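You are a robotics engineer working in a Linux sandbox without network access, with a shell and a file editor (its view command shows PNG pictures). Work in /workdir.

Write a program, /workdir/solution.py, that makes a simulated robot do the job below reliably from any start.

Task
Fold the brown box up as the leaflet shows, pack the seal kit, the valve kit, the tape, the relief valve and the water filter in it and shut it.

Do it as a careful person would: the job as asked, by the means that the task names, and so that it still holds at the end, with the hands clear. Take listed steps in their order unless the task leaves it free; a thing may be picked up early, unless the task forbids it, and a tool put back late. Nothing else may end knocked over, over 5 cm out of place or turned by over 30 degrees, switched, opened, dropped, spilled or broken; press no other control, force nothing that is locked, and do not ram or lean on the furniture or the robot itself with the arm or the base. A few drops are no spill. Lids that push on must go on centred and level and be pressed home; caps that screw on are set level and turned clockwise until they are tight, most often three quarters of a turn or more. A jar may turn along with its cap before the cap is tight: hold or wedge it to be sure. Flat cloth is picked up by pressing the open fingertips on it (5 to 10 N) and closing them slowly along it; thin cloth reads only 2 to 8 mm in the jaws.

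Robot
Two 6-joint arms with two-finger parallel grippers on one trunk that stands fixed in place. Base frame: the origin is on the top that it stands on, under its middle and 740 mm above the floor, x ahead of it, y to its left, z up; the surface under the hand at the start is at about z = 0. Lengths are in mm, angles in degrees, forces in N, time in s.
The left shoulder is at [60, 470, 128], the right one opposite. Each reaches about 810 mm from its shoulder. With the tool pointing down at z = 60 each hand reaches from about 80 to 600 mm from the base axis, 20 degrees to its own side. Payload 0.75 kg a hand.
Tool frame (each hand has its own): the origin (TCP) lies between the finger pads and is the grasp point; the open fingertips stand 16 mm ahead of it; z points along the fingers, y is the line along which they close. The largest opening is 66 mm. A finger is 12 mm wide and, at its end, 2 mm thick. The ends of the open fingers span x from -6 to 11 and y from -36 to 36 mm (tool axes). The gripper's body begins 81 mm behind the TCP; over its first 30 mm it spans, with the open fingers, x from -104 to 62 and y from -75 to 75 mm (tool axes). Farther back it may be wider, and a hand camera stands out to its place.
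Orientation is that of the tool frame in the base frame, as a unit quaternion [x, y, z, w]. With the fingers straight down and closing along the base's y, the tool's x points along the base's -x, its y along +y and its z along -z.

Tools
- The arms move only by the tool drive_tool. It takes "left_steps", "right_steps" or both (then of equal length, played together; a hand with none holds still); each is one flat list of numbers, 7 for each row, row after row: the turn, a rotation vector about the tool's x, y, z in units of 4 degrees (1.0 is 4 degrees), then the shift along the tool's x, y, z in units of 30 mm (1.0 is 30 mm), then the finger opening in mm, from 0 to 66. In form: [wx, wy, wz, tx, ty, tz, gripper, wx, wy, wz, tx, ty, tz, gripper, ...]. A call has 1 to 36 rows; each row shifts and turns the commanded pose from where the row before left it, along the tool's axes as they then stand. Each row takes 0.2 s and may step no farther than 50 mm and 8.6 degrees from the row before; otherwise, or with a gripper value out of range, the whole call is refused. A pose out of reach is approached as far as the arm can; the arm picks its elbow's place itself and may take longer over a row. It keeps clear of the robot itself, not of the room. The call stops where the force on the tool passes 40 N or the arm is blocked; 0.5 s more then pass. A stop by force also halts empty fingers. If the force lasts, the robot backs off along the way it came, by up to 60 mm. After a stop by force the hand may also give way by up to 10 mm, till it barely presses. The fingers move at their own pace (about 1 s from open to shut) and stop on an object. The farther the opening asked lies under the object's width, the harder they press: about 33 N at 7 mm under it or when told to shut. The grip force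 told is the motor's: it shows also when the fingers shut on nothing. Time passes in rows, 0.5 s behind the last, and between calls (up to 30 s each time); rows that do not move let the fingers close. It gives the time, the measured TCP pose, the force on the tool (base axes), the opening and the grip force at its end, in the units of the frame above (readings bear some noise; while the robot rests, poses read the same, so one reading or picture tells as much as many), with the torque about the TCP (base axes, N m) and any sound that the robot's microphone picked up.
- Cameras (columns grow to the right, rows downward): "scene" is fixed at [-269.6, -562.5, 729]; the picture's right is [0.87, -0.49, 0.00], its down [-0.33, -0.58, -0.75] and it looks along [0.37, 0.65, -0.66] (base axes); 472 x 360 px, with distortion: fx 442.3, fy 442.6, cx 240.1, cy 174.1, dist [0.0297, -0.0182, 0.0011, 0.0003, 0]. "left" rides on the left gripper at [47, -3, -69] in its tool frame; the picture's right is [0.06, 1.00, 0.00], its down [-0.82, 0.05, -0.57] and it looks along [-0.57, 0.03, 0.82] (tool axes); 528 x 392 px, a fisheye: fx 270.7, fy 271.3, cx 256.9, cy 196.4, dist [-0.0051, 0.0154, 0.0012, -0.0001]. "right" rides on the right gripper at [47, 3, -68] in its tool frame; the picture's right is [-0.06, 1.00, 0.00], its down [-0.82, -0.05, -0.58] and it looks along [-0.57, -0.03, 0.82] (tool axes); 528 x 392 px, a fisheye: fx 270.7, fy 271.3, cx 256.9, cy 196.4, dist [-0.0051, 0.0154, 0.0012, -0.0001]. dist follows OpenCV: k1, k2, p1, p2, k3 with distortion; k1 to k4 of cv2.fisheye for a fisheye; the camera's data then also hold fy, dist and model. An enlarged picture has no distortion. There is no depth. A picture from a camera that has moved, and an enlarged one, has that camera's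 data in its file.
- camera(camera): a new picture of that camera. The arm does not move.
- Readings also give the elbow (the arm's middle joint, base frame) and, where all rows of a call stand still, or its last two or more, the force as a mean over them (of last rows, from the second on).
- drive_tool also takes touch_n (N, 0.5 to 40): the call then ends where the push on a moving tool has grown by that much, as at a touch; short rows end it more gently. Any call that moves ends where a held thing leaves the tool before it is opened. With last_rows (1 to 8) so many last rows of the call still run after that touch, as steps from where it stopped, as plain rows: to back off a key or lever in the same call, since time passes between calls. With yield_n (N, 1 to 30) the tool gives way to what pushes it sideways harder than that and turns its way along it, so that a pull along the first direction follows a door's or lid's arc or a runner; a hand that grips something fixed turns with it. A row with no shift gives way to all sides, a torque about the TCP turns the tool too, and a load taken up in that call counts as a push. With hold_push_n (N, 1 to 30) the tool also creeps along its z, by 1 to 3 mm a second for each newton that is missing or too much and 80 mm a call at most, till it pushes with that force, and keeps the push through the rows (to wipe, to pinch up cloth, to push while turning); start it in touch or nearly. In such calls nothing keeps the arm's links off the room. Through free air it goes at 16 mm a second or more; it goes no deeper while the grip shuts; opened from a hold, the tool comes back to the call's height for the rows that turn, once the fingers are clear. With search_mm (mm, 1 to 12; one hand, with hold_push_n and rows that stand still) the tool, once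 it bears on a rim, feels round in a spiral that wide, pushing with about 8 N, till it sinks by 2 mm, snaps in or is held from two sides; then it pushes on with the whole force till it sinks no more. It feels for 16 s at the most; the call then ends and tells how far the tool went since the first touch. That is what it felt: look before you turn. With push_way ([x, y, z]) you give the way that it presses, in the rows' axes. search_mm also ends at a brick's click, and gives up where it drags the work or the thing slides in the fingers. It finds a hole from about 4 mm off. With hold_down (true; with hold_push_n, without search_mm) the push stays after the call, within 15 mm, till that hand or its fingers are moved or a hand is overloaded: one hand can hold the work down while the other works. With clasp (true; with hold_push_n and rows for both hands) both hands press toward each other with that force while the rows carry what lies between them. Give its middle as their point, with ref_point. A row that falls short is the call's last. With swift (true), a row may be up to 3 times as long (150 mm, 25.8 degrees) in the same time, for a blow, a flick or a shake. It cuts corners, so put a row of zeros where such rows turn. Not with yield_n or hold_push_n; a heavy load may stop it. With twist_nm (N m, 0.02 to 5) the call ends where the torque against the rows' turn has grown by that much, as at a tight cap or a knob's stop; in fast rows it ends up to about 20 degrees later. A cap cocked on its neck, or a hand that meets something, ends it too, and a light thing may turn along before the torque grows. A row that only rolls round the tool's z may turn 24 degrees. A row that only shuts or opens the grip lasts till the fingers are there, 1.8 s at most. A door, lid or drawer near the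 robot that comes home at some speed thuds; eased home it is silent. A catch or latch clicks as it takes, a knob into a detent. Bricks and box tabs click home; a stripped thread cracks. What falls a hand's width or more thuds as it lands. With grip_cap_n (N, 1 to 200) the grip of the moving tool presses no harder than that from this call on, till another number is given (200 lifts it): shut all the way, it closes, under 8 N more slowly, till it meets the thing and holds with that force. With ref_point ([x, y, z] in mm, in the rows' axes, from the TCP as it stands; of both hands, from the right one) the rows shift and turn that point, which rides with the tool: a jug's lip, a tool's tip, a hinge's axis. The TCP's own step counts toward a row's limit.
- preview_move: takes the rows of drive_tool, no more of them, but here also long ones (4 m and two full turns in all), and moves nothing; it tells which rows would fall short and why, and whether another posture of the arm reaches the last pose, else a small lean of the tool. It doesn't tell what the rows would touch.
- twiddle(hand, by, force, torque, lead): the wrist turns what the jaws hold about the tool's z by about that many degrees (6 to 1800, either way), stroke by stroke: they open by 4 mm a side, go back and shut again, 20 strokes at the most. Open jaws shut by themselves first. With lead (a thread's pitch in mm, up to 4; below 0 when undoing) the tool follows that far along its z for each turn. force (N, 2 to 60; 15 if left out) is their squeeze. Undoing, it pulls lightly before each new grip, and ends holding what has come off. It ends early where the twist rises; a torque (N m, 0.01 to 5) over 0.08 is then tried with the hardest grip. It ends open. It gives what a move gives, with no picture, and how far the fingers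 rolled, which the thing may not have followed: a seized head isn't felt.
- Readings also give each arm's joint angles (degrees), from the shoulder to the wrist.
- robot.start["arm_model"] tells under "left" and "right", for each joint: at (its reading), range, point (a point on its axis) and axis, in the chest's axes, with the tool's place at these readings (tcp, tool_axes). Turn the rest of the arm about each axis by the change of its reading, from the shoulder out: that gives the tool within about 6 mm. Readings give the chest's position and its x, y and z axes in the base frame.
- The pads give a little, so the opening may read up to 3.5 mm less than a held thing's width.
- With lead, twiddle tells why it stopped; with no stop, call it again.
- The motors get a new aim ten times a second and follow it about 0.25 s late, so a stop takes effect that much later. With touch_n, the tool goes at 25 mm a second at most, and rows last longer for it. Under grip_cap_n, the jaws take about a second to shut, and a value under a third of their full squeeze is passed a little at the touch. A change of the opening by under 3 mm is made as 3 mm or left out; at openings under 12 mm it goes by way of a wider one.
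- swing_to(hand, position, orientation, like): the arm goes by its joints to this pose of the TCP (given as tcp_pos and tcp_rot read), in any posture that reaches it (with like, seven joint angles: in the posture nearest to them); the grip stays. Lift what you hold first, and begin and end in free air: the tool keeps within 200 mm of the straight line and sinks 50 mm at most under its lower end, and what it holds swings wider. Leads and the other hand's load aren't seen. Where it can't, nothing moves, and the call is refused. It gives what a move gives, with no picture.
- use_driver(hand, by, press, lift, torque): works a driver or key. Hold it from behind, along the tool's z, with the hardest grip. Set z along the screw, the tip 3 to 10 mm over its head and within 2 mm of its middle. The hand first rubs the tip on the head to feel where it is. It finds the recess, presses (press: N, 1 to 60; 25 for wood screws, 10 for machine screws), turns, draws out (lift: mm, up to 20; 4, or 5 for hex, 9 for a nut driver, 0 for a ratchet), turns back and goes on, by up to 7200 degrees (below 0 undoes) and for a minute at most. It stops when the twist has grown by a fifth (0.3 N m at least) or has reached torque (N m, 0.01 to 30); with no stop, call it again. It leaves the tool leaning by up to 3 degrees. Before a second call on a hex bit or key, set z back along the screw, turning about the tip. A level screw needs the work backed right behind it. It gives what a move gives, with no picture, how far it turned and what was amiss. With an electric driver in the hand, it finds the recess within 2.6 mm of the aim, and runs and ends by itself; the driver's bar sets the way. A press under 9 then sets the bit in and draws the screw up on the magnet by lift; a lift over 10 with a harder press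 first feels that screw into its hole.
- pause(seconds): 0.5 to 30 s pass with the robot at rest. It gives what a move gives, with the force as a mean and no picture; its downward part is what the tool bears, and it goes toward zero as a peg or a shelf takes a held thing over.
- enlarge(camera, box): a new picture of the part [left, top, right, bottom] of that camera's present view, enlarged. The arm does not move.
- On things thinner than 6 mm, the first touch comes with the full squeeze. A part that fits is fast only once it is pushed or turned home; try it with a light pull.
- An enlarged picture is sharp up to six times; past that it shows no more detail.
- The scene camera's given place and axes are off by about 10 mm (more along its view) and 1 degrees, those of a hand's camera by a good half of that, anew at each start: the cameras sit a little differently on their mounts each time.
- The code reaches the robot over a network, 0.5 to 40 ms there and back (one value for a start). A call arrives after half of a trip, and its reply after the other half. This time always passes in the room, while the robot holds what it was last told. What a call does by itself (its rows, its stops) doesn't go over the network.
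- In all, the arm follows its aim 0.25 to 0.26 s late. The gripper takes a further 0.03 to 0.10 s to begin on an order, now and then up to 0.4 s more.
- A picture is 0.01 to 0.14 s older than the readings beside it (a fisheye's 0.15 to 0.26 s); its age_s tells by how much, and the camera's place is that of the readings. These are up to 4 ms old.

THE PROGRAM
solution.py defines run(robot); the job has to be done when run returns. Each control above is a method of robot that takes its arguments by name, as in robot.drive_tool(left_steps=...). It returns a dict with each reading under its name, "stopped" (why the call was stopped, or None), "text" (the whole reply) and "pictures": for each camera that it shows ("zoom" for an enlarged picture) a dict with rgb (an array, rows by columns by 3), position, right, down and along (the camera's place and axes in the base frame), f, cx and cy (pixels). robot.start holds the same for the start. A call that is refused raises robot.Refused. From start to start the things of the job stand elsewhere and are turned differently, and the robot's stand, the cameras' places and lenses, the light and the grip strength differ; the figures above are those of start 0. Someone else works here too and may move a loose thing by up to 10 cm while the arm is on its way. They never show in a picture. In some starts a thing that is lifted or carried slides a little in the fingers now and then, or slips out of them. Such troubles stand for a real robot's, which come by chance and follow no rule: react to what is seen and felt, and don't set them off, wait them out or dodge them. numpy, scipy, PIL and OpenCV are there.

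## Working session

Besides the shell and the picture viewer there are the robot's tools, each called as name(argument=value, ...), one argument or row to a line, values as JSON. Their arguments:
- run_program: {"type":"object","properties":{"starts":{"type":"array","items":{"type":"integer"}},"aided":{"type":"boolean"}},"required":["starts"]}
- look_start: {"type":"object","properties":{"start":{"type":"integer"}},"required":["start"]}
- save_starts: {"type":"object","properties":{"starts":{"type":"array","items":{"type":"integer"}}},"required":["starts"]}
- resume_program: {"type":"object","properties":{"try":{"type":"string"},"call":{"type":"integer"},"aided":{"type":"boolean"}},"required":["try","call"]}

Start 0 reads:
time: 0.0
left_tcp_pos: [393.8, 469.6, 201.7]
left_tcp_rot: [0.004, 1.0, 0.001, -0.011]
left_wrist_force: [0.8, 0.3, -0.3]
left_wrist_torque: [-0.03, -0.04, -0.02]
left_finger_gap: 66.0
left_finger_force: 0.1
left_joint angles: [0.2, -3.7, 0.0, 99.4, -0.1, 85.6, -0.4]
left_elbow: [100.1, 470.0, 431.2]
right_tcp_pos: [292.8, -348.3, 325.0]
right_tcp_rot: [-0.002, 1.0, -0.004, -0.008]
right_wrist_force: [0.0, 0.2, 0.2]
right_wrist_torque: [-0.03, 0.02, -0.02]
right_finger_gap: 66.0
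right_finger_force: 0.0
right_joint angles: [27.5, -14.9, 0.0, 87.2, 0.1, 108.8, 27.3]
right_elbow: [43.0, -478.9, 432.9]
chest position: [-0.1, 0.0, 128.2]
chest axes: [[1.0, 0.0004, 0.0], [-0.0004, 1.0, 0.0], [0.0, 0.0, 1.0]]
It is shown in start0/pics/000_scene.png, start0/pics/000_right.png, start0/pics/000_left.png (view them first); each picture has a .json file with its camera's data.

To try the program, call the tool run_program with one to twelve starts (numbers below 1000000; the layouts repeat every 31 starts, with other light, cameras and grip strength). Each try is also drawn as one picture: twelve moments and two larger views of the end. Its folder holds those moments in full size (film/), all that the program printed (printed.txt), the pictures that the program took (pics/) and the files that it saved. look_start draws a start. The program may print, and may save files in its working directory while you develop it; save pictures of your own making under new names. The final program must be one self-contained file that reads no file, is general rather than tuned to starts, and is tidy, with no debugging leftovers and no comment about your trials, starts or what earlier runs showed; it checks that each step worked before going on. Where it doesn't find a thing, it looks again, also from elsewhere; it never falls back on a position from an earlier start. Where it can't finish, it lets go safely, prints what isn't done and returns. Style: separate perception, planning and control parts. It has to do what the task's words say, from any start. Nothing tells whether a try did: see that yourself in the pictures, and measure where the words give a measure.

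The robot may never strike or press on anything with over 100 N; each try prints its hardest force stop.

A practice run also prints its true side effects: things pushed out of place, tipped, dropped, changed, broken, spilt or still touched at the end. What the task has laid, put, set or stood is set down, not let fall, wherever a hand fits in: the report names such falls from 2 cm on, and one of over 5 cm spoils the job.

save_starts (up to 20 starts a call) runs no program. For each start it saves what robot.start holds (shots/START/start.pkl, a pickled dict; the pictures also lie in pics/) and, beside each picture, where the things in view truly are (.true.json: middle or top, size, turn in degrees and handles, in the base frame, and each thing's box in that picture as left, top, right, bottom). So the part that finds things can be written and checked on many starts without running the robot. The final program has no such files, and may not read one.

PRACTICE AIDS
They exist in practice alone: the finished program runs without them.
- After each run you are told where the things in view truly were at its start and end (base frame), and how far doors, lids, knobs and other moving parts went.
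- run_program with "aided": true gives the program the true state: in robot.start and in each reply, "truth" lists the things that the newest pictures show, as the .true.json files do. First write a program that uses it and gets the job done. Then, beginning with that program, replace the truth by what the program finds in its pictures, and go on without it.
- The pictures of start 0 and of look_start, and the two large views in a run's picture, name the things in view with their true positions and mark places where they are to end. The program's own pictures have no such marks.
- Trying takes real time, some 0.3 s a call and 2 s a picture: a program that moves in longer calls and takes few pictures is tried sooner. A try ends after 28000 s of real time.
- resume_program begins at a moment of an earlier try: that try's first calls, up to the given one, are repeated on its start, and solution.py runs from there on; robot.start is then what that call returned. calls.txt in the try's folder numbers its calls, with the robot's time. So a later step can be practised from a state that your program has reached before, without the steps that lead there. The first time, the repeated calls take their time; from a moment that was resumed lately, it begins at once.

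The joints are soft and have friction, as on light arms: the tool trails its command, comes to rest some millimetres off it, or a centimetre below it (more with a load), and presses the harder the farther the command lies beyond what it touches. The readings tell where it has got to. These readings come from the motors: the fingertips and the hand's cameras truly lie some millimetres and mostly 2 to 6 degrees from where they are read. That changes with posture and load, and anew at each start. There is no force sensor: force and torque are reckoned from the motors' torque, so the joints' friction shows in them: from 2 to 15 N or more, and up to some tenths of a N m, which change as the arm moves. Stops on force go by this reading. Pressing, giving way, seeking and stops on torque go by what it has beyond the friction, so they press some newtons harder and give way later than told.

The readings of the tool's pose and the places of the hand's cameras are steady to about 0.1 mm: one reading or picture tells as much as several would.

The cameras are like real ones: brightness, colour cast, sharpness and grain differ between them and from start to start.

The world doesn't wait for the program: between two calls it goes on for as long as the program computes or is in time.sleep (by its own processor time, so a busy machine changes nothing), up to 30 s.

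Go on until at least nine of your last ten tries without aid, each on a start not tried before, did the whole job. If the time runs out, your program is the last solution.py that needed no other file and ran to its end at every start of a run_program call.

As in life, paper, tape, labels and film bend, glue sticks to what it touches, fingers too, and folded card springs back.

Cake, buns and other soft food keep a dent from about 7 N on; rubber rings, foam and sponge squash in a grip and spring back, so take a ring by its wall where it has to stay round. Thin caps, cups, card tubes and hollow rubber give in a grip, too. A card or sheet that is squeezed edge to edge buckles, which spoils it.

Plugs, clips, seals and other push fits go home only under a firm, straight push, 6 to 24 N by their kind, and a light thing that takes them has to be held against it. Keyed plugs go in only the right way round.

```bash
cd /workdir; ls -laR . | head -50; cat start0/pics/*.json; nproc; free -g; python3 -c "import cv2, scipy, numpy; print(cv2.__version__, scipy.__version__, numpy.__version__)"; pip list 2>/dev/null
```

```text
.:
total 16
drwxr-xr-x  4 agent agent 4096 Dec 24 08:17 .
drwxr-xr-x 22 root  root  4096 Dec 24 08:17 ..
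drwxr-xr-x  2 agent agent 4096 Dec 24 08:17 pics
drwxr-xr-x  3 agent agent 4096 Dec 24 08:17 start0

./pics:
total 8
drwxr-xr-x 2 agent agent 4096 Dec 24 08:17 .
drwxr-xr-x 4 agent agent 4096 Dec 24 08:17 ..

./start0:
total 12
drwxr-xr-x 3 agent agent 4096 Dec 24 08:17 .
drwxr-xr-x 4 agent agent 4096 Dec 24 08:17 ..
drwxr-xr-x 2 agent agent 4096 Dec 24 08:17 pics

./start0/pics:
total 752
drwxr-xr-x 2 agent agent   4096 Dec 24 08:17 .
drwxr-xr-x 3 agent agent   4096 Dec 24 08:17 ..
-rw-r--r-- 1 agent agent    269 Jan  1  1970 000_left.json
-rw-r--r-- 1 agent agent 204881 Jan  1  1970 000_left.png
-rw-r--r-- 1 agent agent    274 Jan  1  1970 000_right.json
-rw-r--r-- 1 agent agent 285577 Jan  1  1970 000_right.png
-rw-r--r-- 1 agent agent    275 Jan  1  1970 000_scene.json
-rw-r--r-- 1 agent agent 252448 Jan  1  1970 000_scene.png
{"position": [349.4, 467.7, 270.7], "right": [-0.0492, 0.9988, 0.0032], "down": [0.829, 0.039, 0.558], "along": [0.5571, 0.0301, -0.8299], "f": 270.7, "cx": 256.9, "cy": 196.4, "fy": 271.3, "dist": [-0.0051, 0.0154, 0.0012, -0.0001], "model": "fisheye", "age_s": 0.183}{"position": [246.1, -345.4, 393.1], "right": [0.0585, 0.9983, -0.0083], "down": [0.8249, -0.0436, 0.5636], "along": [0.5622, -0.0397, -0.826], "f": 270.7, "cx": 256.9, "cy": 196.4, "fy": 271.3, "dist": [-0.0051, 0.0154, 0.0012, -0.0001], "model": "fisheye", "age_s": 0.235}{"position": [-269.6, -562.5, 729.0], "right": [0.8692, -0.4944, 0.0], "down": [-0.3271, -0.5751, -0.7499], "along": [0.3707, 0.6518, -0.6616], "f": 442.3, "cx": 240.1, "cy": 174.1, "fy": 442.6, "dist": [0.0297, -0.0182, 0.0011, 0.0003, 0], "model": "radial", "age_s": 0.019}2
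               total        used        free      shared  buff/cache   available
Mem:               3           0           3           0           0           3
Swap:              0           0           0
4.12.0 1.16.1 2.3.5
```

View /workdir/start0/pics/000_scene.png

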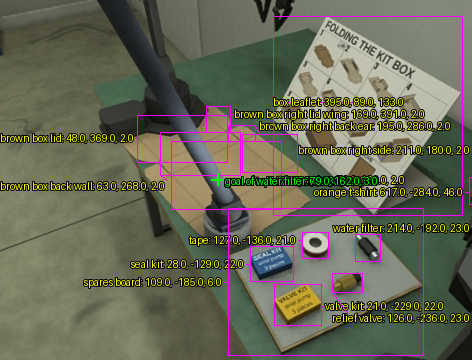

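View /workdir/start0/pics/000_right.png

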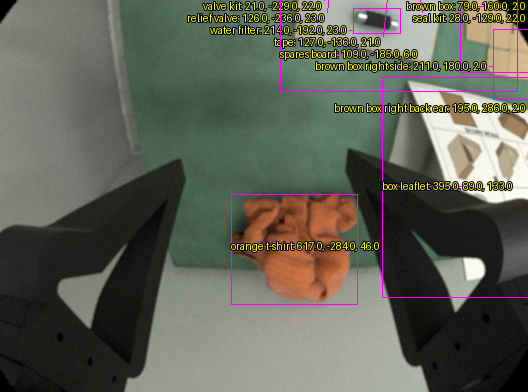

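View /workdir/start0/pics/000_left.png

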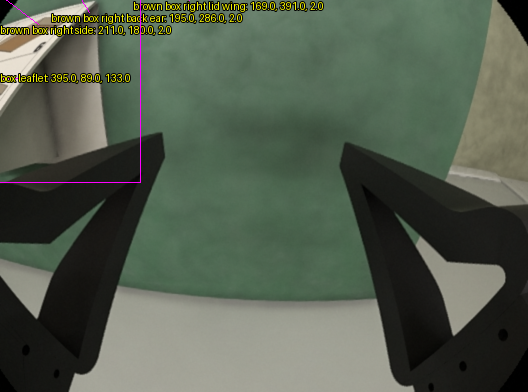

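save_starts(
  starts=[0,1,2,3,4,5,6,7,8,9,10,11,12,13,14,15,16,17,18,19],
)

```text
shots/0: start.pkl, pics/000_scene.true.json, pics/000_right.true.json, pics/000_left.true.json
shots/1: start.pkl, pics/000_scene.true.json, pics/000_right.true.json, pics/000_left.true.json
shots/2: start.pkl, pics/000_scene.true.json, pics/000_right.true.json, pics/000_left.true.json
shots/3: start.pkl, pics/000_scene.true.json, pics/000_right.true.json, pics/000_left.true.json
shots/4: start.pkl, pics/000_scene.true.json, pics/000_right.true.json, pics/000_left.true.json
shots/5: start.pkl, pics/000_scene.true.json, pics/000_right.true.json, pics/000_left.true.json
shots/6: start.pkl, pics/000_scene.true.json, pics/000_right.true.json, pics/000_left.true.json
shots/7: start.pkl, pics/000_scene.true.json, pics/000_right.true.json, pics/000_left.true.json
shots/8: start.pkl, pics/000_scene.true.json, pics/000_right.true.json, pics/000_left.true.json
shots/9: start.pkl, pics/000_scene.true.json, pics/000_right.true.json, pics/000_left.true.json
shots/10: start.pkl, pics/000_scene.true.json, pics/000_right.true.json, pics/000_left.true.json
shots/11: start.pkl, pics/000_scene.true.json, pics/000_right.true.json, pics/000_left.true.json
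shots/12: start.pkl, pics/000_scene.true.json, pics/000_right.true.json, pics/000_left.true.json
shots/13: start.pkl, pics/000_scene.true.json, pics/000_right.true.json, pics/000_left.true.json
shots/14: start.pkl, pics/000_scene.true.json, pics/000_right.true.json, pics/000_left.true.json
shots/15: start.pkl, pics/000_scene.true.json, pics/000_right.true.json, pics/000_left.true.json
shots/16: start.pkl, pics/000_scene.true.json, pics/000_right.true.json, pics/000_left.true.json
shots/17: start.pkl, pics/000_scene.true.json, pics/000_right.true.json, pics/000_left.true.json
shots/18: start.pkl, pics/000_scene.true.json, pics/000_right.true.json, pics/000_left.true.json
shots/19: start.pkl, pics/000_scene.true.json, pics/000_right.true.json, pics/000_left.true.json
```

save_starts(
  starts=[20,21,22,23,24,25,26,27,28,29,30],
)

```text
shots/20: start.pkl, pics/000_scene.true.json, pics/000_right.true.json, pics/000_left.true.json
shots/21: start.pkl, pics/000_scene.true.json, pics/000_right.true.json, pics/000_left.true.json
shots/22: start.pkl, pics/000_scene.true.json, pics/000_right.true.json, pics/000_left.true.json
shots/23: start.pkl, pics/000_scene.true.json, pics/000_right.true.json, pics/000_left.true.json
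shots/24: start.pkl, pics/000_scene.true.json, pics/000_right.true.json, pics/000_left.true.json
shots/25: start.pkl, pics/000_scene.true.json, pics/000_right.true.json, pics/000_left.true.json
shots/26: start.pkl, pics/000_scene.true.json, pics/000_right.true.json, pics/000_left.true.json
shots/27: start.pkl, pics/000_scene.true.json, pics/000_right.true.json, pics/000_left.true.json
shots/28: start.pkl, pics/000_scene.true.json, pics/000_right.true.json, pics/000_left.true.json
shots/29: start.pkl, pics/000_scene.true.json, pics/000_right.true.json, pics/000_left.true.json
shots/30: start.pkl, pics/000_scene.true.json, pics/000_right.true.json, pics/000_left.true.json
```

```bash
cd /workdir; ls shots/0 shots/0/pics; cat shots/0/pics/000_scene.true.json; python3 -c "
import pickle
d=pickle.load(open('shots/0/start.pkl','rb'))
for k,v in d.items():
    if k=='pictures':
        for c,p in v.items(): print(c,{a:(b if a!='rgb' else b.shape) for a,b in p.items()})
    else: print(k,v)
"
```

```text
shots/0:
pics
start.pkl

shots/0/pics:
000_left.json
000_left.png
000_left.true.json
000_right.json
000_right.png
000_right.true.json
000_scene.json
000_scene.png
000_scene.true.json
{"time_s": 0.0, "things": [{"name": "brown box", "centre": [79.0, 160.0, 2.0], "size": [213.0, 163.0, 3.0], "yaw": 8.0, "tilt": 0, "foot_top_z": [0.0, 3.0], "box": [171, 141, 281, 209]}, {"name": "seal kit", "centre": [28.0, -129.0, 22.0], "size": [70.0, 45.0, 20.0], "yaw": -6.0, "tilt": 0, "foot_top_z": [12.0, 32.0], "box": [250, 246, 293, 281]}, {"name": "brown box inside", "top": [79.0, 162.0, 3.0], "size": [186.0, 126.0], "yaw": 8.0}, {"name": "valve kit", "centre": [21.0, -229.0, 22.0], "size": [70.0, 45.0, 20.0], "yaw": -1.0, "tilt": 0, "foot_top_z": [12.0, 32.0], "box": [274, 284, 321, 325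]}, {"name": "tape", "centre": [127.0, -136.0, 21.0], "size": [52.0, 52.0, 18.0], "yaw": -94.0, "tilt": 0, "foot_top_z": [12.0, 30.0], "box": [302, 232, 328, 258]}, {"name": "relief valve", "centre": [126.0, -236.0, 23.0], "size": [24.0, 56.0, 21.0], "yaw": -94.0, "tilt": 0, "foot_top_z": [12.0, 33.0], "box": [332, 273, 362, 292]}, {"name": "water filter", "centre": [214.0, -192.0, 23.0], "size": [24.0, 60.0, 21.0], "yaw": -4.0, "tilt": 0, "foot_top_z": [12.0, 33.0], "box": [355, 234, 380, 261]}, {"name": "brown box right lid wing", "centre": [169.0, 391.0, 2.0], "handles": [[184.0, 405.0, 2.0]], "moves": "turns", "axis": [0.15, -0.99, 0.0], "pivot": [149.0, 384.0, 2.0], "now": 0.0, "shut_open": [90.0, 0.0], "box": [206, 106, 230, 132]}, {"name": "brown box right back ear", "centre": [195.0, 286.0, 2.0], "handles": [[188.0, 308.0, 2.0]], "moves": "turns", "axis": [0.99, 0.15, 0.0], "pivot": [200.0, 257.0, 2.0], "now": 0.0, "shut_open": [90.0, 0.0], "box": [228, 125, 255, 141]}, {"name": "brown box right side", "centre": [211.0, 180.0, 2.0], "moves": "turns", "axis": [0.15, -0.99, 0.0], "pivot": [185.0, 176.0, 2.0], "now": 0.0, "shut_open": [90.0, 0.0], "box": [242, 134, 297, 172]}, {"name": "box leaflet", "centre": [395.0, 89.0, 133.0], "size": [420.0, 193.0, 265.0], "yaw": -90.0, "tilt": 0, "foot_top_z": [0.0, 265.0], "box": [273, 16, 462, 215]}, {"name": "spares board", "centre": [109.0, -185.0, 6.0], "size": [220.0, 300.0, 12.0], "yaw": -94.0, "tilt": 0, "foot_top_z": [0.0, 12.0], "box": [228, 208, 423, 355]}, {"name": "brown box lid", "centre": [48.0, 369.0, 2.0], "moves": "turns", "axis": [0.99, 0.15, 0.0], "pivot": [60.0, 294.0, 2.0], "now": 0.0, "shut_open": [90.0, 0.0], "box": [137, 115, 227, 162]}, {"name": "orange t-shirt", "centre": [617.0, -284.0, 46.0], "corners":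 [[536.0, -379.0, 5.0], [662.0, -401.0, 10.0], [703.0, -197.0, 67.0], [521.0, -181.0, 15.0]], "top_z": 141.0, "own_corners": [[518.0, -241.0, 2.0], [550.0, -259.0, 1.0], [520.0, -323.0, 30.0], [520.0, -309.0, 4.0]], "lies_open": 0.12, "neck": [675.0, -305.0, 79.0], "box": [469, 177, 488, 204]}, {"name": "brown box back wall", "centre": [63.0, 268.0, 2.0], "moves": "turns", "axis": [0.99, 0.15, 0.0], "pivot": [67.0, 241.0, 2.0], "now": -0.0, "shut_open": [90.0, 0.0], "box": [160, 132, 240, 175]}]}stopped None
text time: 0.0
left_tcp_pos: [393.8, 469.6, 201.7]
left_tcp_rot: [0.004, 1.0, 0.001, -0.011]
left_wrist_force: [0.8, 0.3, -0.3]
left_wrist_torque: [-0.03, -0.04, -0.02]
left_finger_gap: 66.0
left_finger_force: 0.1
left_joint angles: [0.2, -3.7, 0.0, 99.4, -0.1, 85.6, -0.4]
left_elbow: [100.1, 470.0, 431.2]
right_tcp_pos: [292.8, -348.3, 325.0]
right_tcp_rot: [-0.002, 1.0, -0.004, -0.008]
right_wrist_force: [0.0, 0.2, 0.2]
right_wrist_torque: [-0.03, 0.02, -0.02]
right_finger_gap: 66.0
right_finger_force: 0.0
right_joint angles: [27.5, -14.9, 0.0, 87.2, 0.1, 108.8, 27.3]
right_elbow: [43.0, -478.9, 432.9]
chest position: [-0.1, 0.0, 128.2]
chest axes: [[1.0, 0.0004, 0.0], [-0.0004, 1.0, 0.0], [0.0, 0.0, 1.0]]
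time 0.0
left_tcp_pos [393.8, 469.6, 201.7]
left_tcp_rot [0.004, 1.0, 0.001, -0.011]
left_wrist_force [0.8, 0.3, -0.3]
left_wrist_torque [-0.03, -0.04, -0.02]
left_finger_gap 66.0
left_finger_force 0.1
left_joint angles [0.2, -3.7, 0.0, 99.4, -0.1, 85.6, -0.4]
left_elbow [100.1, 470.0, 431.2]
right_tcp_pos [292.8, -348.3, 325.0]
right_tcp_rot [-0.002, 1.0, -0.004, -0.008]
right_wrist_force [0.0, 0.2, 0.2]
right_wrist_torque [-0.03, 0.02, -0.02]
right_finger_gap 66.0
right_finger_force 0.0
right_joint angles [27.5, -14.9, 0.0, 87.2, 0.1, 108.8, 27.3]
right_elbow [43.0, -478.9, 432.9]
chest position [-0.1, 0.0, 128.2]
chest axes [[1.0, 0.0004, 0.0], [-0.0004, 1.0, 0.0], [0.0, 0.0, 1.0]]
scene {'position': array([-269.6, -562.5,  729. ]), 'right': array([ 0.8692, -0.4944,  0.    ]), 'down': array([-0.3271, -0.5751, -0.7499]), 'along': array([ 0.3707,  0.6518, -0.6616]), 'f': 442.3, 'cx': 240.1, 'cy': 174.1, 'fy': 442.6, 'dist': array([ 0.0297, -0.0182,  0.0011,  0.0003,  0.    ]), 'model': 'radial', 'age_s': 0.019, 'rgb': (360, 472, 3)}
right {'position': array([ 246.1, -345.4,  393.1]), 'right': array([ 0.0585,  0.9983, -0.0083]), 'down': array([ 0.8249, -0.0436,  0.5636]), 'along': array([ 0.5622, -0.0397, -0.826 ]), 'f': 270.7, 'cx': 256.9, 'cy': 196.4, 'fy': 271.3, 'dist': array([-0.0051,  0.0154,  0.0012, -0.0001]), 'model': 'fisheye', 'age_s': 0.235, 'rgb': (392, 528, 3)}
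left {'position': array([349.4, 467.7, 270.7]), 'right': array([-0.0492,  0.9988,  0.0032]), 'down': array([0.829, 0.039, 0.558]), 'along': array([ 0.5571,  0.0301, -0.8299]), 'f': 270.7, 'cx': 256.9, 'cy': 196.4, 'fy': 271.3, 'dist': array([-0.0051,  0.0154,  0.0012, -0.0001]), 'model': 'fisheye', 'age_s': 0.183, 'rgb': (392, 528, 3)}
arm_model {'left': {'at': [0.19, -3.72, 0.0, 99.43, -0.14, 85.56, -0.35], 'range': [[-175.0, 175.0], [-104.0, 70.0], [0.0, 0.0], [2.0, 178.0], [-175.0, 175.0], [-105.0, 126.0], [-175.0, 175.0]], 'point': [[60.0, 470.0, -48.0], [60.0, 470.0, 0.0], [60.0, 470.0, 0.0], [100.0, 469.9, 303.3], [299.0, 469.2, 283.3], [398.5, 468.9, 273.4], [396.2, 469.1, 168.7]], 'axis': [[0.0, 0.0, -1.0], [0.0033, 1.0, 0.0], [0.0, 0.0, 0.0], [0.0033, 1.0, 0.0], [-0.995, 0.0033, 0.0996], [0.0036, 1.0, 0.0024], [0.0222, -0.0024, 0.9998]], 'slides': [False, False, False, False, False, False, False], 'tcp': [394.1, 469.4, 73.7], 'tool_axes': [[-0.9997, 0.0089, 0.0214], [0.0089, 1.0, 0.0023], [-0.0214, 0.0024, -0.9998]]}, 'right': {'at': [27.52, -14.94, 0.0, 87.18, 0.06, 108.76, 27.35], 'range': [[-175.0, 175.0], [-104.0, 70.0], [0.0, 0.0], [2.0, 178.0], [-175.0, 175.0], [-105.0, 126.0], [-175.0, 175.0]], 'point': [[60.0, -470.0, -48.0], [60.0, -470.0, 0.0], [60.0, -470.0, 0.0], [42.4, -479.1, 305.2], [211.4, -391.2, 366.3], [295.8, -347.2, 396.8], [294.2, -347.9, 292.0]], 'axis': [[0.0, 0.0, 1.0], [-0.462, 0.8869, 0.0], [0.0, 0.0, 0.0], [-0.462, 0.8869, 0.0], [0.8446, 0.44, 0.3051], [-0.4623, 0.8867, 0.001], [-0.0158, -0.0071, -0.9998]], 'slides': [False, False, False, False, False, False, False], 'tcp': [292.7, -348.6, 197.1], 'tool_axes': [[-0.9999, -0.0024, 0.0151], [-0.0025, 1.0, -0.0071], [-0.015, -0.0071, -0.9999]]}}
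```

```bash
cd /workdir; mkdir -p view; python3 -c "
import cv2, numpy as np
for j,rng in enumerate([range(0,12),range(12,24),range(24,31)]):
    ims=[cv2.imread(f'shots/{i}/pics/000_scene.png') for i in rng]
    for i,im in zip(rng,ims): cv2.putText(im,str(i),(5,25),0,0.8,(0,255,255),2)
    while len(ims)%4: ims.append(ims[0]*0)
    cv2.imwrite(f'view/m{j}.png',np.vstack([np.hstack(ims[k:k+4]) for k in range(0,len(ims),4)]))
"
```

```text
(no output)
```

View /workdir/view/m0.png

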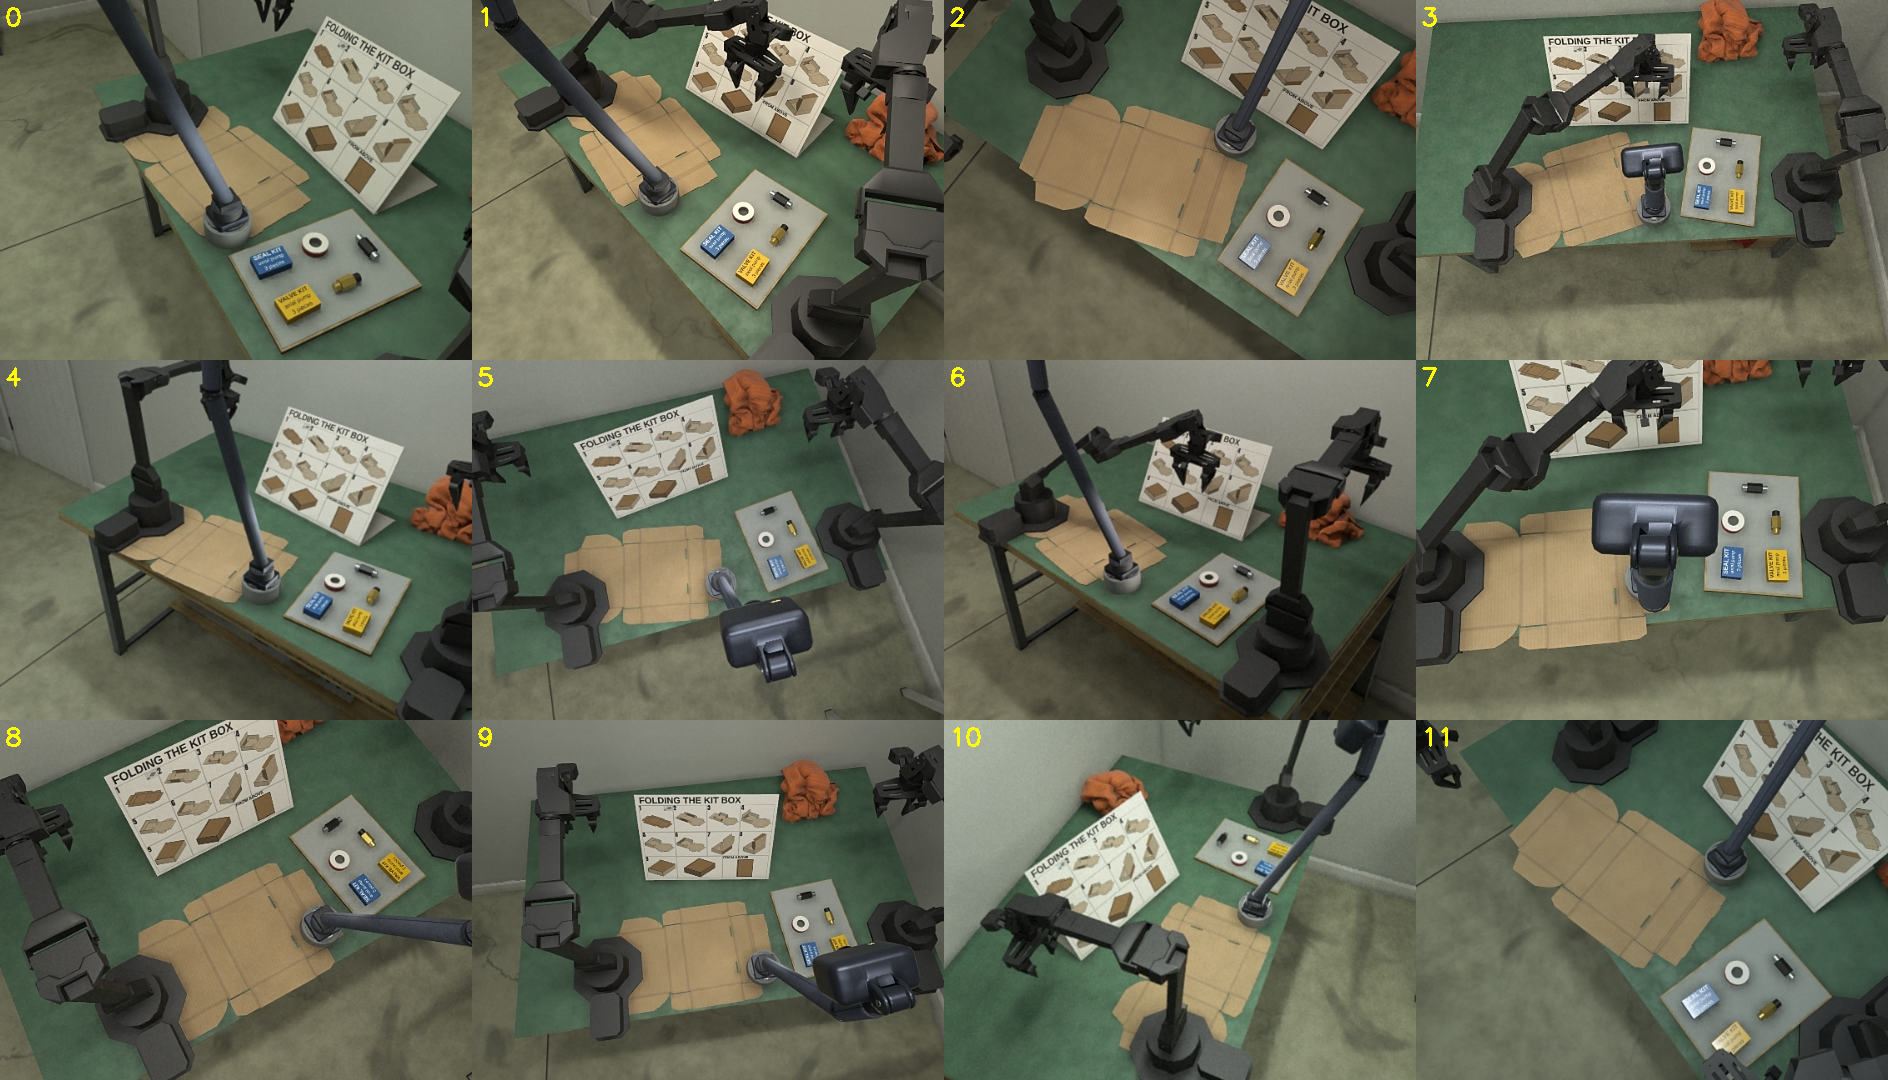

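View /workdir/view/m1.png

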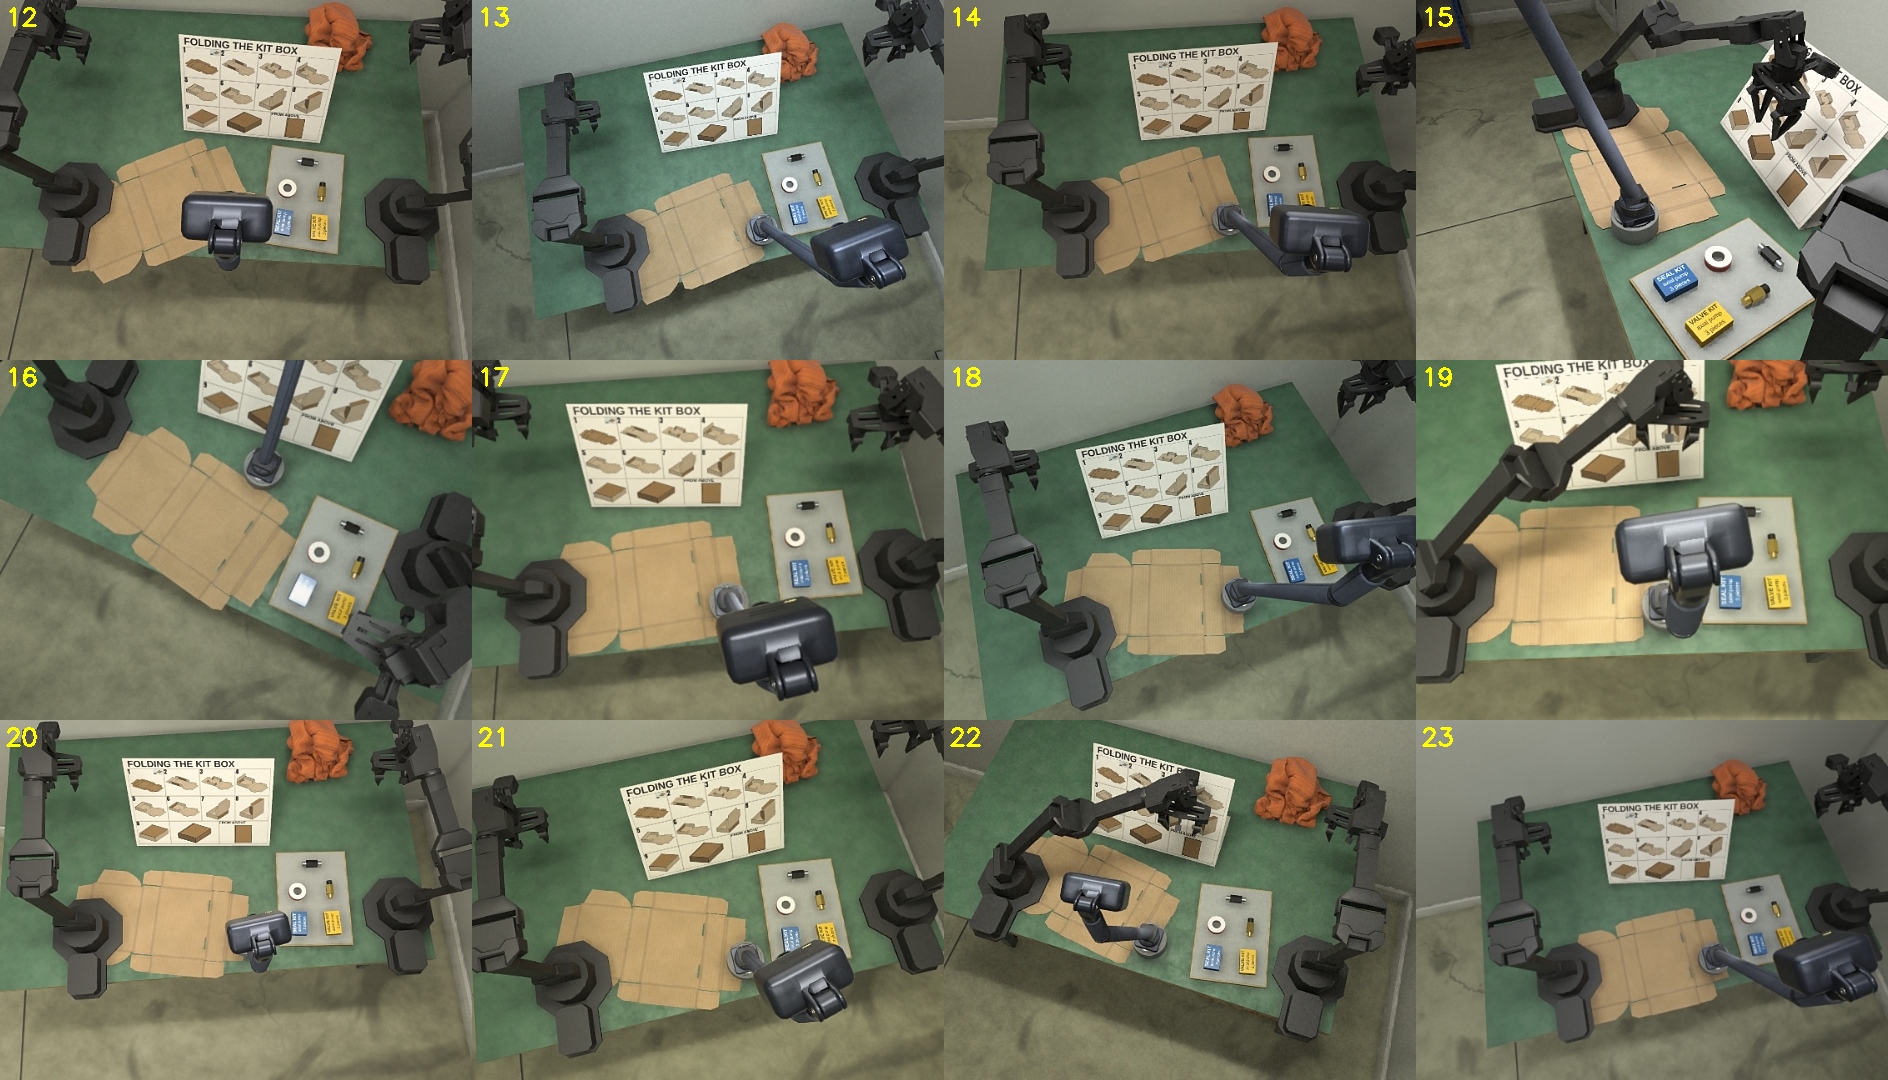

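View /workdir/view/m2.png

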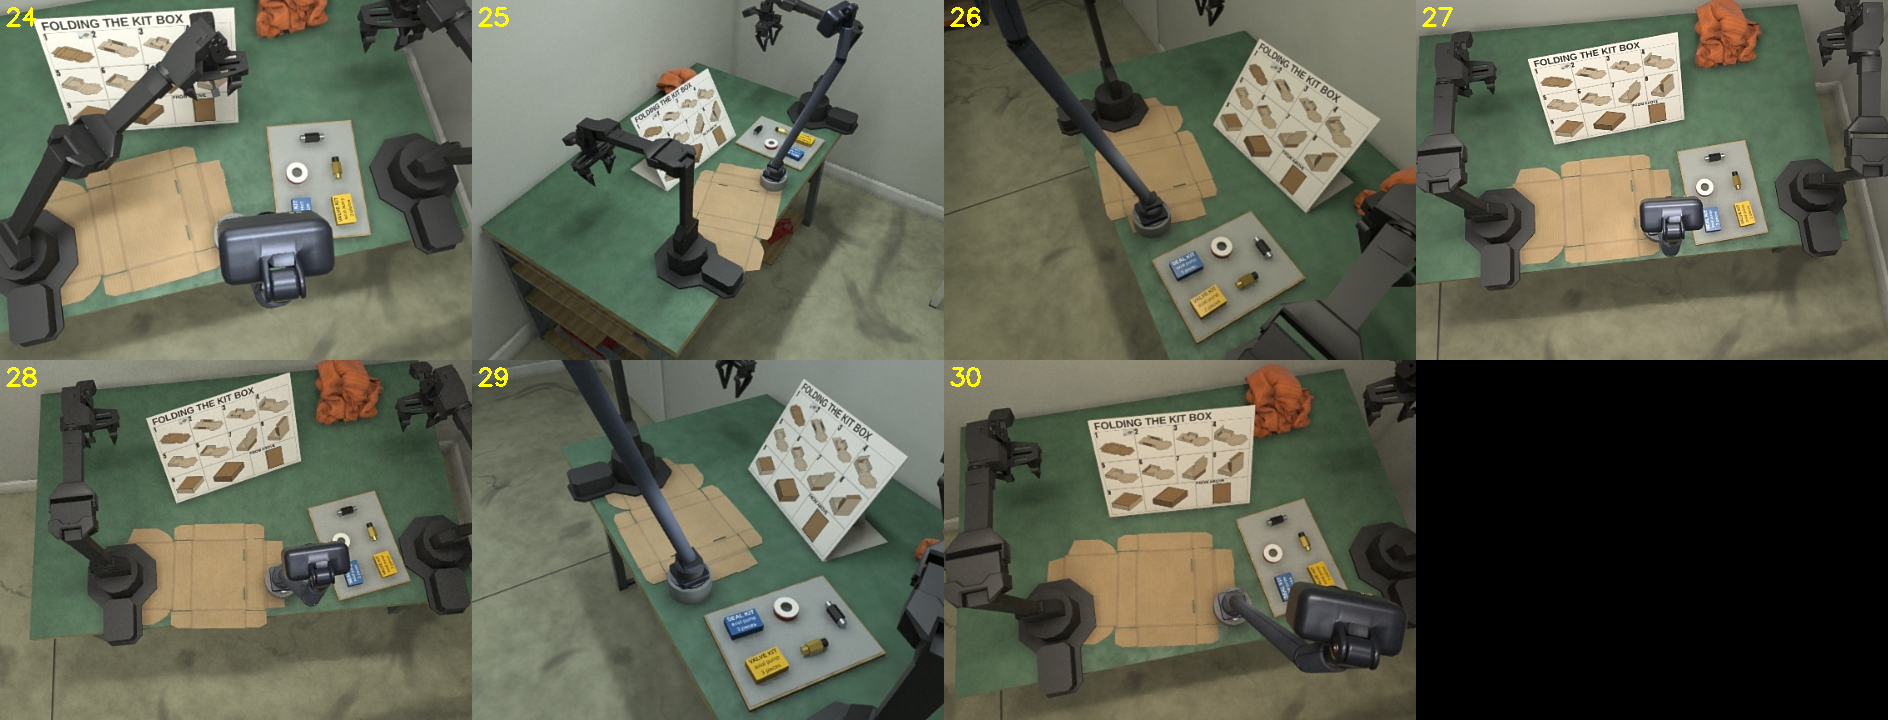

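```bash
cd /workdir; python3 -c "
import json,pickle
names=set()
for i in range(31):
    T={}
    for c in ['scene','left','right']:
        for t in json.load(open(f'shots/{i}/pics/000_{c}.true.json'))['things']: T[t['name']]=t
    names|=set(T)
    d=pickle.load(open(f'shots/{i}/start.pkl','rb'))
    s=f'{i:2d} '
    for n in ['brown box','brown box inside','box leaflet','spares board']:
        t=T.get(n)
        if t: s+=f\"{n[-6:]} {[int(v) for v in t.get('centre',t.get('top'))[:2]]} {int(t['yaw'])} {[int(v) for v in t['size']] if 'brown' in n else ''}| \"
    print(s, d['arm_model']['left']['point'][0], d['arm_model']['right']['point'][0], d['chest position'])
print(names)
"
```

```text
 0 wn box [79, 160] 8 [213, 163, 3]| inside [79, 162] 8 [186, 126]| eaflet [395, 89] -90 |  board [109, -185] -94 |  [60.0, 470.0, -48.0] [60.0, -470.0, -48.0] [-0.1, 0.0, 128.2]
 1 wn box [85, 159] -8 [213, 163, 3]| inside [85, 160] -8 [186, 126]| eaflet [430, 74] -84 |  board [113, -229] -81 |  [60.0, 470.0, -48.0] [60.0, -470.0, -48.0] [-0.1, 0.0, 128.1]
 2 wn box [186, -96] -165 [213, 163, 3]| inside [186, -98] -165 [186, 126]|  board [126, 239] 89 |  [60.0, 470.0, -48.0] [60.0, -470.0, -48.0] [-0.2, -0.0, 128.0]
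 3 wn box [88, 169] 15 [213, 163, 3]| inside [87, 170] 15 [186, 126]| eaflet [390, 80] -92 |  board [102, -216] -102 |  [60.0, 470.0, -48.0] [60.0, -470.0, -48.0] [-0.0, -0.1, 127.9]
 4 wn box [56, 180] 6 [213, 163, 3]| inside [56, 182] 6 [186, 126]| eaflet [450, 85] -98 |  board [116, -193] -85 |  [60.0, 470.0, -48.0] [60.0, -470.0, -48.0] [0.1, 0.0, 128.1]
 5 wn box [84, 171] -11 [213, 163, 3]| inside [85, 173] -11 [186, 126]| eaflet [433, 94] -82 |  board [94, -237] -84 |  [60.0, 470.0, -48.0] [60.0, -470.0, -48.0] [0.1, -0.1, 128.1]
 6 wn box [90, 188] -7 [213, 163, 3]| inside [90, 190] -7 [186, 126]| eaflet [458, 77] -86 |  board [128, -239] -91 |  [60.0, 470.0, -48.0] [60.0, -470.0, -48.0] [-0.1, 0.0, 128.2]
 7 wn box [32, 149] 0 [213, 163, 3]| inside [32, 151] 0 [186, 126]| eaflet [435, 44] -89 |  board [96, -257] -100 |  [60.0, 470.0, -48.0] [60.0, -470.0, -48.0] [-0.1, -0.0, 128.0]
 8 wn box [60, 146] -1 [213, 163, 3]| inside [60, 148] -1 [186, 126]| eaflet [422, 87] -90 |  board [116, -189] -83 |  [60.0, 470.0, -48.0] [60.0, -470.0, -48.0] [-0.1, -0.1, 128.1]
 9 wn box [73, 152] 1 [213, 163, 3]| inside [73, 154] 1 [186, 126]| eaflet [419, 118] -97 |  board [111, -196] -85 |  [60.0, 470.0, -48.0] [60.0, -470.0, -48.0] [0.1, -0.0, 127.9]
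10 wn box [87, 190] -3 [213, 163, 3]| inside [87, 191] -3 [186, 126]| eaflet [425, 112] -108 |  board [90, -232] -98 |  [60.0, 470.0, -48.0] [60.0, -470.0, -48.0] [-0.1, -0.1, 128.0]
11 wn box [196, -95] -165 [213, 163, 3]| inside [196, -96] -165 [186, 126]|  board [163, 262] 89 |  [60.0, 470.0, -48.0] [60.0, -470.0, -48.0] [-0.1, 0.0, 128.2]
12 wn box [67, 179] 26 [213, 163, 3]| inside [67, 181] 26 [186, 126]|  [60.0, 470.0, -48.0] [60.0, -470.0, -48.0] [-0.3, 0.1, 128.1]
13 wn box [50, 166] 8 [213, 163, 3]| inside [50, 168] 8 [186, 126]| eaflet [431, 46] -94 |  board [107, -185] -92 |  [60.0, 470.0, -48.0] [60.0, -470.0, -48.0] [-0.0, 0.0, 128.2]
14 wn box [74, 165] 14 [213, 163, 3]| inside [74, 166] 14 [186, 126]| eaflet [390, 50] -89 |  board [118, -205] -92 |  [60.0, 470.0, -48.0] [60.0, -470.0, -48.0] [-0.1, 0.0, 127.9]
15 wn box [80, 159] 1 [213, 163, 3]| inside [80, 160] 1 [186, 126]| eaflet [432, 68] -94 |  board [112, -206] -78 |  [60.0, 470.0, -48.0] [60.0, -470.0, -48.0] [-0.1, -0.0, 127.9]
16 wn box [192, -58] 170 [213, 163, 3]| inside [192, -60] 170 [186, 126]|  board [151, 259] 90 |  [60.0, 470.0, -48.0] [60.0, -470.0, -48.0] [0.0, 0.0, 128.0]
17 wn box [73, 154] 4 [213, 163, 3]| inside [73, 156] 4 [186, 126]| eaflet [385, 135] -95 |  board [143, -249] -91 |  [60.0, 470.0, -48.0] [60.0, -470.0, -48.0] [0.1, -0.1, 128.0]
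18 wn box [60, 172] -20 [213, 163, 3]| inside [60, 174] -20 [186, 126]| eaflet [395, 109] -97 |  board [92, -248] -96 |  [60.0, 470.0, -48.0] [60.0, -470.0, -48.0] [-0.1, 0.1, 128.1]
19 wn box [91, 188] 1 [213, 163, 3]| inside [91, 189] 1 [186, 126]| eaflet [399, 113] -86 |  board [111, -192] -92 |  [60.0, 470.0, -48.0] [60.0, -470.0, -48.0] [0.1, -0.1, 128.0]
20 wn box [69, 187] -9 [213, 163, 3]| inside [69, 189] -9 [186, 126]| eaflet [409, 104] -94 |  board [117, -217] -93 |  [60.0, 470.0, -48.0] [60.0, -470.0, -48.0] [0.1, 0.1, 127.9]
21 wn box [84, 182] -19 [213, 163, 3]| inside [85, 183] -19 [186, 126]|  [60.0, 470.0, -48.0] [60.0, -470.0, -48.0] [-0.1, 0.1, 128.0]
22 wn box [88, 164] -9 [213, 163, 3]| inside [88, 166] -9 [186, 126]| eaflet [391, 100] -89 |  board [101, -224] -79 |  [60.0, 470.0, -48.0] [60.0, -470.0, -48.0] [0.1, 0.1, 128.1]
23 wn box [38, 156] -1 [213, 163, 3]| inside [38, 158] -1 [186, 126]| eaflet [404, 60] -101 |  board [95, -208] -93 |  [60.0, 470.0, -48.0] [60.0, -470.0, -48.0] [0.1, -0.1, 127.9]
24 wn box [90, 185] 3 [213, 163, 3]| inside [90, 187] 3 [186, 126]| eaflet [411, 123] -98 |  board [97, -229] -97 |  [60.0, 470.0, -48.0] [60.0, -470.0, -48.0] [0.0, -0.0, 128.1]
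25 wn box [70, 169] 18 [213, 163, 3]| inside [69, 170] 18 [186, 126]| eaflet [377, 38] -95 |  board [87, -221] -91 |  [60.0, 470.0, -48.0] [60.0, -470.0, -48.0] [0.2, -0.1, 128.2]
26 wn box [70, 164] -9 [213, 163, 3]| inside [71, 165] -9 [186, 126]| eaflet [450, 70] -81 |  board [111, -206] -86 |  [60.0, 470.0, -48.0] [60.0, -470.0, -48.0] [0.0, 0.1, 127.9]
27 wn box [74, 145] 0 [213, 163, 3]| inside [74, 147] 0 [186, 126]| eaflet [410, 103] -84 |  [60.0, 470.0, -48.0] [60.0, -470.0, -48.0] [0.1, 0.4, 127.9]
28 wn box [43, 183] -5 [213, 163, 3]| inside [43, 184] -5 [186, 126]| eaflet [430, 118] -75 |  board [96, -241] -80 |  [60.0, 470.0, -48.0] [60.0, -470.0, -48.0] [0.1, -0.0, 127.9]
29 wn box [83, 179] -2 [213, 163, 3]| inside [83, 181] -2 [186, 126]| eaflet [439, 106] -98 |  board [121, -216] -97 |  [60.0, 470.0, -48.0] [60.0, -470.0, -48.0] [0.0, 0.1, 128.1]
30 wn box [91, 166] -8 [213, 163, 3]| inside [91, 168] -8 [186, 126]| eaflet [408, 80] -94 |  board [117, -197] -82 |  [60.0, 470.0, -48.0] [60.0, -470.0, -48.0] [-0.1, -0.1, 128.0]
{'brown box wall top', 'brown box lid', 'brown box left back ear', 'seal kit', 'brown box inner wall', 'valve kit', 'brown box lid flap', 'brown box left front ear', 'water filter', 'brown box right back ear', 'brown box back wall', 'relief valve', 'brown box', 'brown box front wall', 'tape', 'brown box inside', 'brown box right lid wing', 'box leaflet', 'brown box left lid wing', 'brown box right front ear', 'orange t-shirt', 'brown box right side', 'spares board'}
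```

```bash
cd /workdir; cat > solution.py <<'EOF'
import numpy as np, json
def run(robot):
    print([a for a in dir(robot) if not a.startswith('_')])
    for t in robot.start.get('truth',[]): print(json.dumps(t))
    for box in ([90,40,280,150],[95,55,185,120],[180,55,275,120],[100,90,190,150],[180,90,275,150],[80,150,280,300]):
        r=robot.enlarge(camera='scene',box=box)
        print(r['text'], {k:(v.shape if k=='rgb' else v) for k,v in r['pictures']['zoom'].items()})
EOF
```

```text
(no output)
```

run_program(
  starts=[17],
  aided=true,
)

```text
start 17: the program ran to its end; ended at 0 s after 6 calls; force stops 0; side effects: none; picture: runs/003_start17/film.png
truly, at the start (base frame, mm): brown box middle [73.0, 154.0, 2.0], turned 4.0 degrees; seal kit middle [59.0, -198.0, 22.0], turned -3.0 degrees; brown box inside top [73.0, 156.0, 3.0], turned 4.0 degrees; valve kit middle [58.0, -298.0, 22.0], turned 2.0 degrees; tape middle [159.0, -199.0, 21.0], turned -91.0 degrees; relief valve middle [163.0, -299.0, 23.0], turned -91.0 degrees; water filter middle [248.0, -250.0, 23.0], turned -1.0 degrees; spares board middle [143.0, -249.0, 6.0], turned -91.0 degrees; brown box right lid wing middle [181.0, 376.0, 2.0], turned to 0.0 degrees (shut 90.0, open 0.0); box leaflet middle [385.0, 135.0, 133.0], turned -95.0 degrees; brown box right back ear middle [198.0, 270.0, 2.0], turned to 0.0 degrees (shut 90.0, open 0.0); orange t-shirt middle [617.0, -284.0, 46.0], its own corners (two of the hem, then the upper outer ends) [[518.0, -241.0, 2.0], [550.0, -259.0, 1.0], [520.0, -323.0, 30.0], [520.0, -309.0, 4.0]], the middle of its top edge [675.0, -305.0, 79.0], 12% lying open; brown box lid middle [59.0, 365.0, 2.0], turned to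 0.0 degrees (shut 90.0, open 0.0); brown box right side middle [206.0, 163.0, 2.0], turned to 0.0 degrees (shut 90.0, open 0.0)
truly, at the end (base frame, mm): brown box middle [73.0, 154.0, 2.0], turned 4.0 degrees; seal kit middle [59.0, -198.0, 22.0], turned -3.0 degrees; brown box inside top [73.0, 156.0, 3.0], turned 4.0 degrees; valve kit middle [58.0, -298.0, 22.0], turned 2.0 degrees; tape middle [159.0, -199.0, 21.0], turned -91.0 degrees; relief valve middle [163.0, -299.0, 23.0], turned -91.0 degrees; water filter middle [248.0, -250.0, 23.0], turned -1.0 degrees; spares board middle [143.0, -249.0, 6.0], turned -91.0 degrees; brown box right lid wing middle [181.0, 376.0, 2.0], turned to 0.0 degrees (shut 90.0, open 0.0); box leaflet middle [385.0, 135.0, 133.0], turned -95.0 degrees; brown box right back ear middle [198.0, 270.0, 2.0], turned to 0.0 degrees (shut 90.0, open 0.0); orange t-shirt middle [617.0, -284.0, 46.0], its own corners (two of the hem, then the upper outer ends) [[518.0, -241.0, 2.0], [550.0, -259.0, 1.0], [520.0, -323.0, 30.0], [520.0, -309.0, 4.0]], the middle of its top edge [675.0, -305.0, 79.0], 12% lying open; brown box lid middle [59.0, 365.0, 2.0], turned to 0.0 degrees (shut 90.0, open 0.0); brown box right side middle [206.0, 163.0, 2.0], turned to 0.0 degrees (shut 90.0, open 0.0)
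truly, parts that move: brown box right lid wing turns from 90 (shut) to 0 (open) degrees: 0 at the start, 0 to 0 on the way, 0 at the end; brown box right back ear turns from 90 (shut) to 0 (open) degrees: 0 at the start, 0 to 0 on the way, 0 at the end; brown box lid turns from 90 (shut) to 0 (open) degrees: 0 at the start, 0 to 0 on the way, 0 at the end; brown box right side turns from 90 (shut) to 0 (open) degrees: 0 at the start, 0 to 0 on the way, 0 at the end
 0.0]}
{"name": "orange t-shirt", "centre": [617.0, -284.0, 46.0], "corners": [[536.0, -379.0, 5.0], [662.0, -401.0, 10.0], [703.0, -197.0, 67.0], [521.0, -181.0, 15.0]], "top_z": 141.0, "own_corners": [[518.0, -241.0, 2.0], [550.0, -259.0, 1.0], [520.0, -323.0, 30.0], [520.0, -309.0, 4.0]], "lies_open": 0.12, "neck": [675.0, -305.0, 79.0]}
{"name": "brown box lid", "centre": [59.0, 365.0, 2.0], "moves": "turns", "axis": [1.0, 0.06, 0.0], "pivot": [64.0, 288.0, 2.0], "now": 0.0, "shut_open": [90.0, 0.0]}
{"name": "brown box right side", "centre": [206.0, 163.0, 2.0], "moves": "turns", "axis": [0.06, -1.0, 0.0], "pivot": [179.0, 161.0, 2.0], "now": 0.0, "shut_open": [90.0, 0.0]}
2.49 times; it has an f, cx and cy of its own {'position': array([-153.2,   67.8, 1068. ]), 'right': array([-0.0812, -0.9967,  0.    ]), 'down': array([-0.9526,  0.0776, -0.294 ]), 'along': array([ 0.2931, -0.0239, -0.9558]), 'f': 994.9, 'cx': 372.6, 'cy': 375.0, 'age_s': 0.077, 'rgb': (357, 472, 3)}
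5.27 times; it has an f, cx and cy of its own {'position': array([-153.2,   67.8, 1068. ]), 'right': array([-0.0812, -0.9967,  0.    ]), 'down': array([-0.9526,  0.0776, -0.294 ]), 'along': array([ 0.2931, -0.0239, -0.9558]), 'f': 2104.4, 'cx': 761.7, 'cy': 633.7, 'age_s': 0.073, 'rgb': (357, 472, 3)}
4.97 times; it has an f, cx and cy of its own {'position': array([-153.2,   67.8, 1068. ]), 'right': array([-0.0812, -0.9967,  0.    ]), 'down': array([-0.9526,  0.0776, -0.294 ]), 'along': array([ 0.2931, -0.0239, -0.9558]), 'f': 1984.7, 'cx': 298.5, 'cy': 608.0, 'age_s': 0.07, 'rgb': (357, 472, 3)}
5.26 times; it has an f, cx and cy of its own {'position': array([-153.2,   67.8, 1068. ]), 'right': array([-0.0812, -0.9967,  0.    ]), 'down': array([-0.9526,  0.0776, -0.294 ]), 'along': array([ 0.2931, -0.0239, -0.9558]), 'f': 2102.5, 'cx': 735.2, 'cy': 463.0, 'age_s': 0.09, 'rgb': (357, 472, 3)}
4.97 times; it has an f, cx and cy of its own {'position': array([-153.2,   67.8, 1068. ]), 'right': array([-0.0812, -0.9967,  0.    ]), 'down': array([-0.9526,  0.0776, -0.294 ]), 'along': array([ 0.2931, -0.0239, -0.9558]), 'f': 1984.7, 'cx': 298.5, 'cy': 447.1, 'age_s': 0.086, 'rgb': (357, 472, 3)}
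2.37 times; it has an f, cx and cy of its own {'position': array([-153.2,   67.8, 1068. ]), 'right': array([-0.0812, -0.9967,  0.    ]), 'down': array([-0.9526,  0.0776, -0.294 ]), 'along': array([ 0.2931, -0.0239, -0.9558]), 'f': 945.6, 'cx': 377.5, 'cy': 58.7, 'age_s': 0.083, 'rgb': (357, 472, 3)}
```

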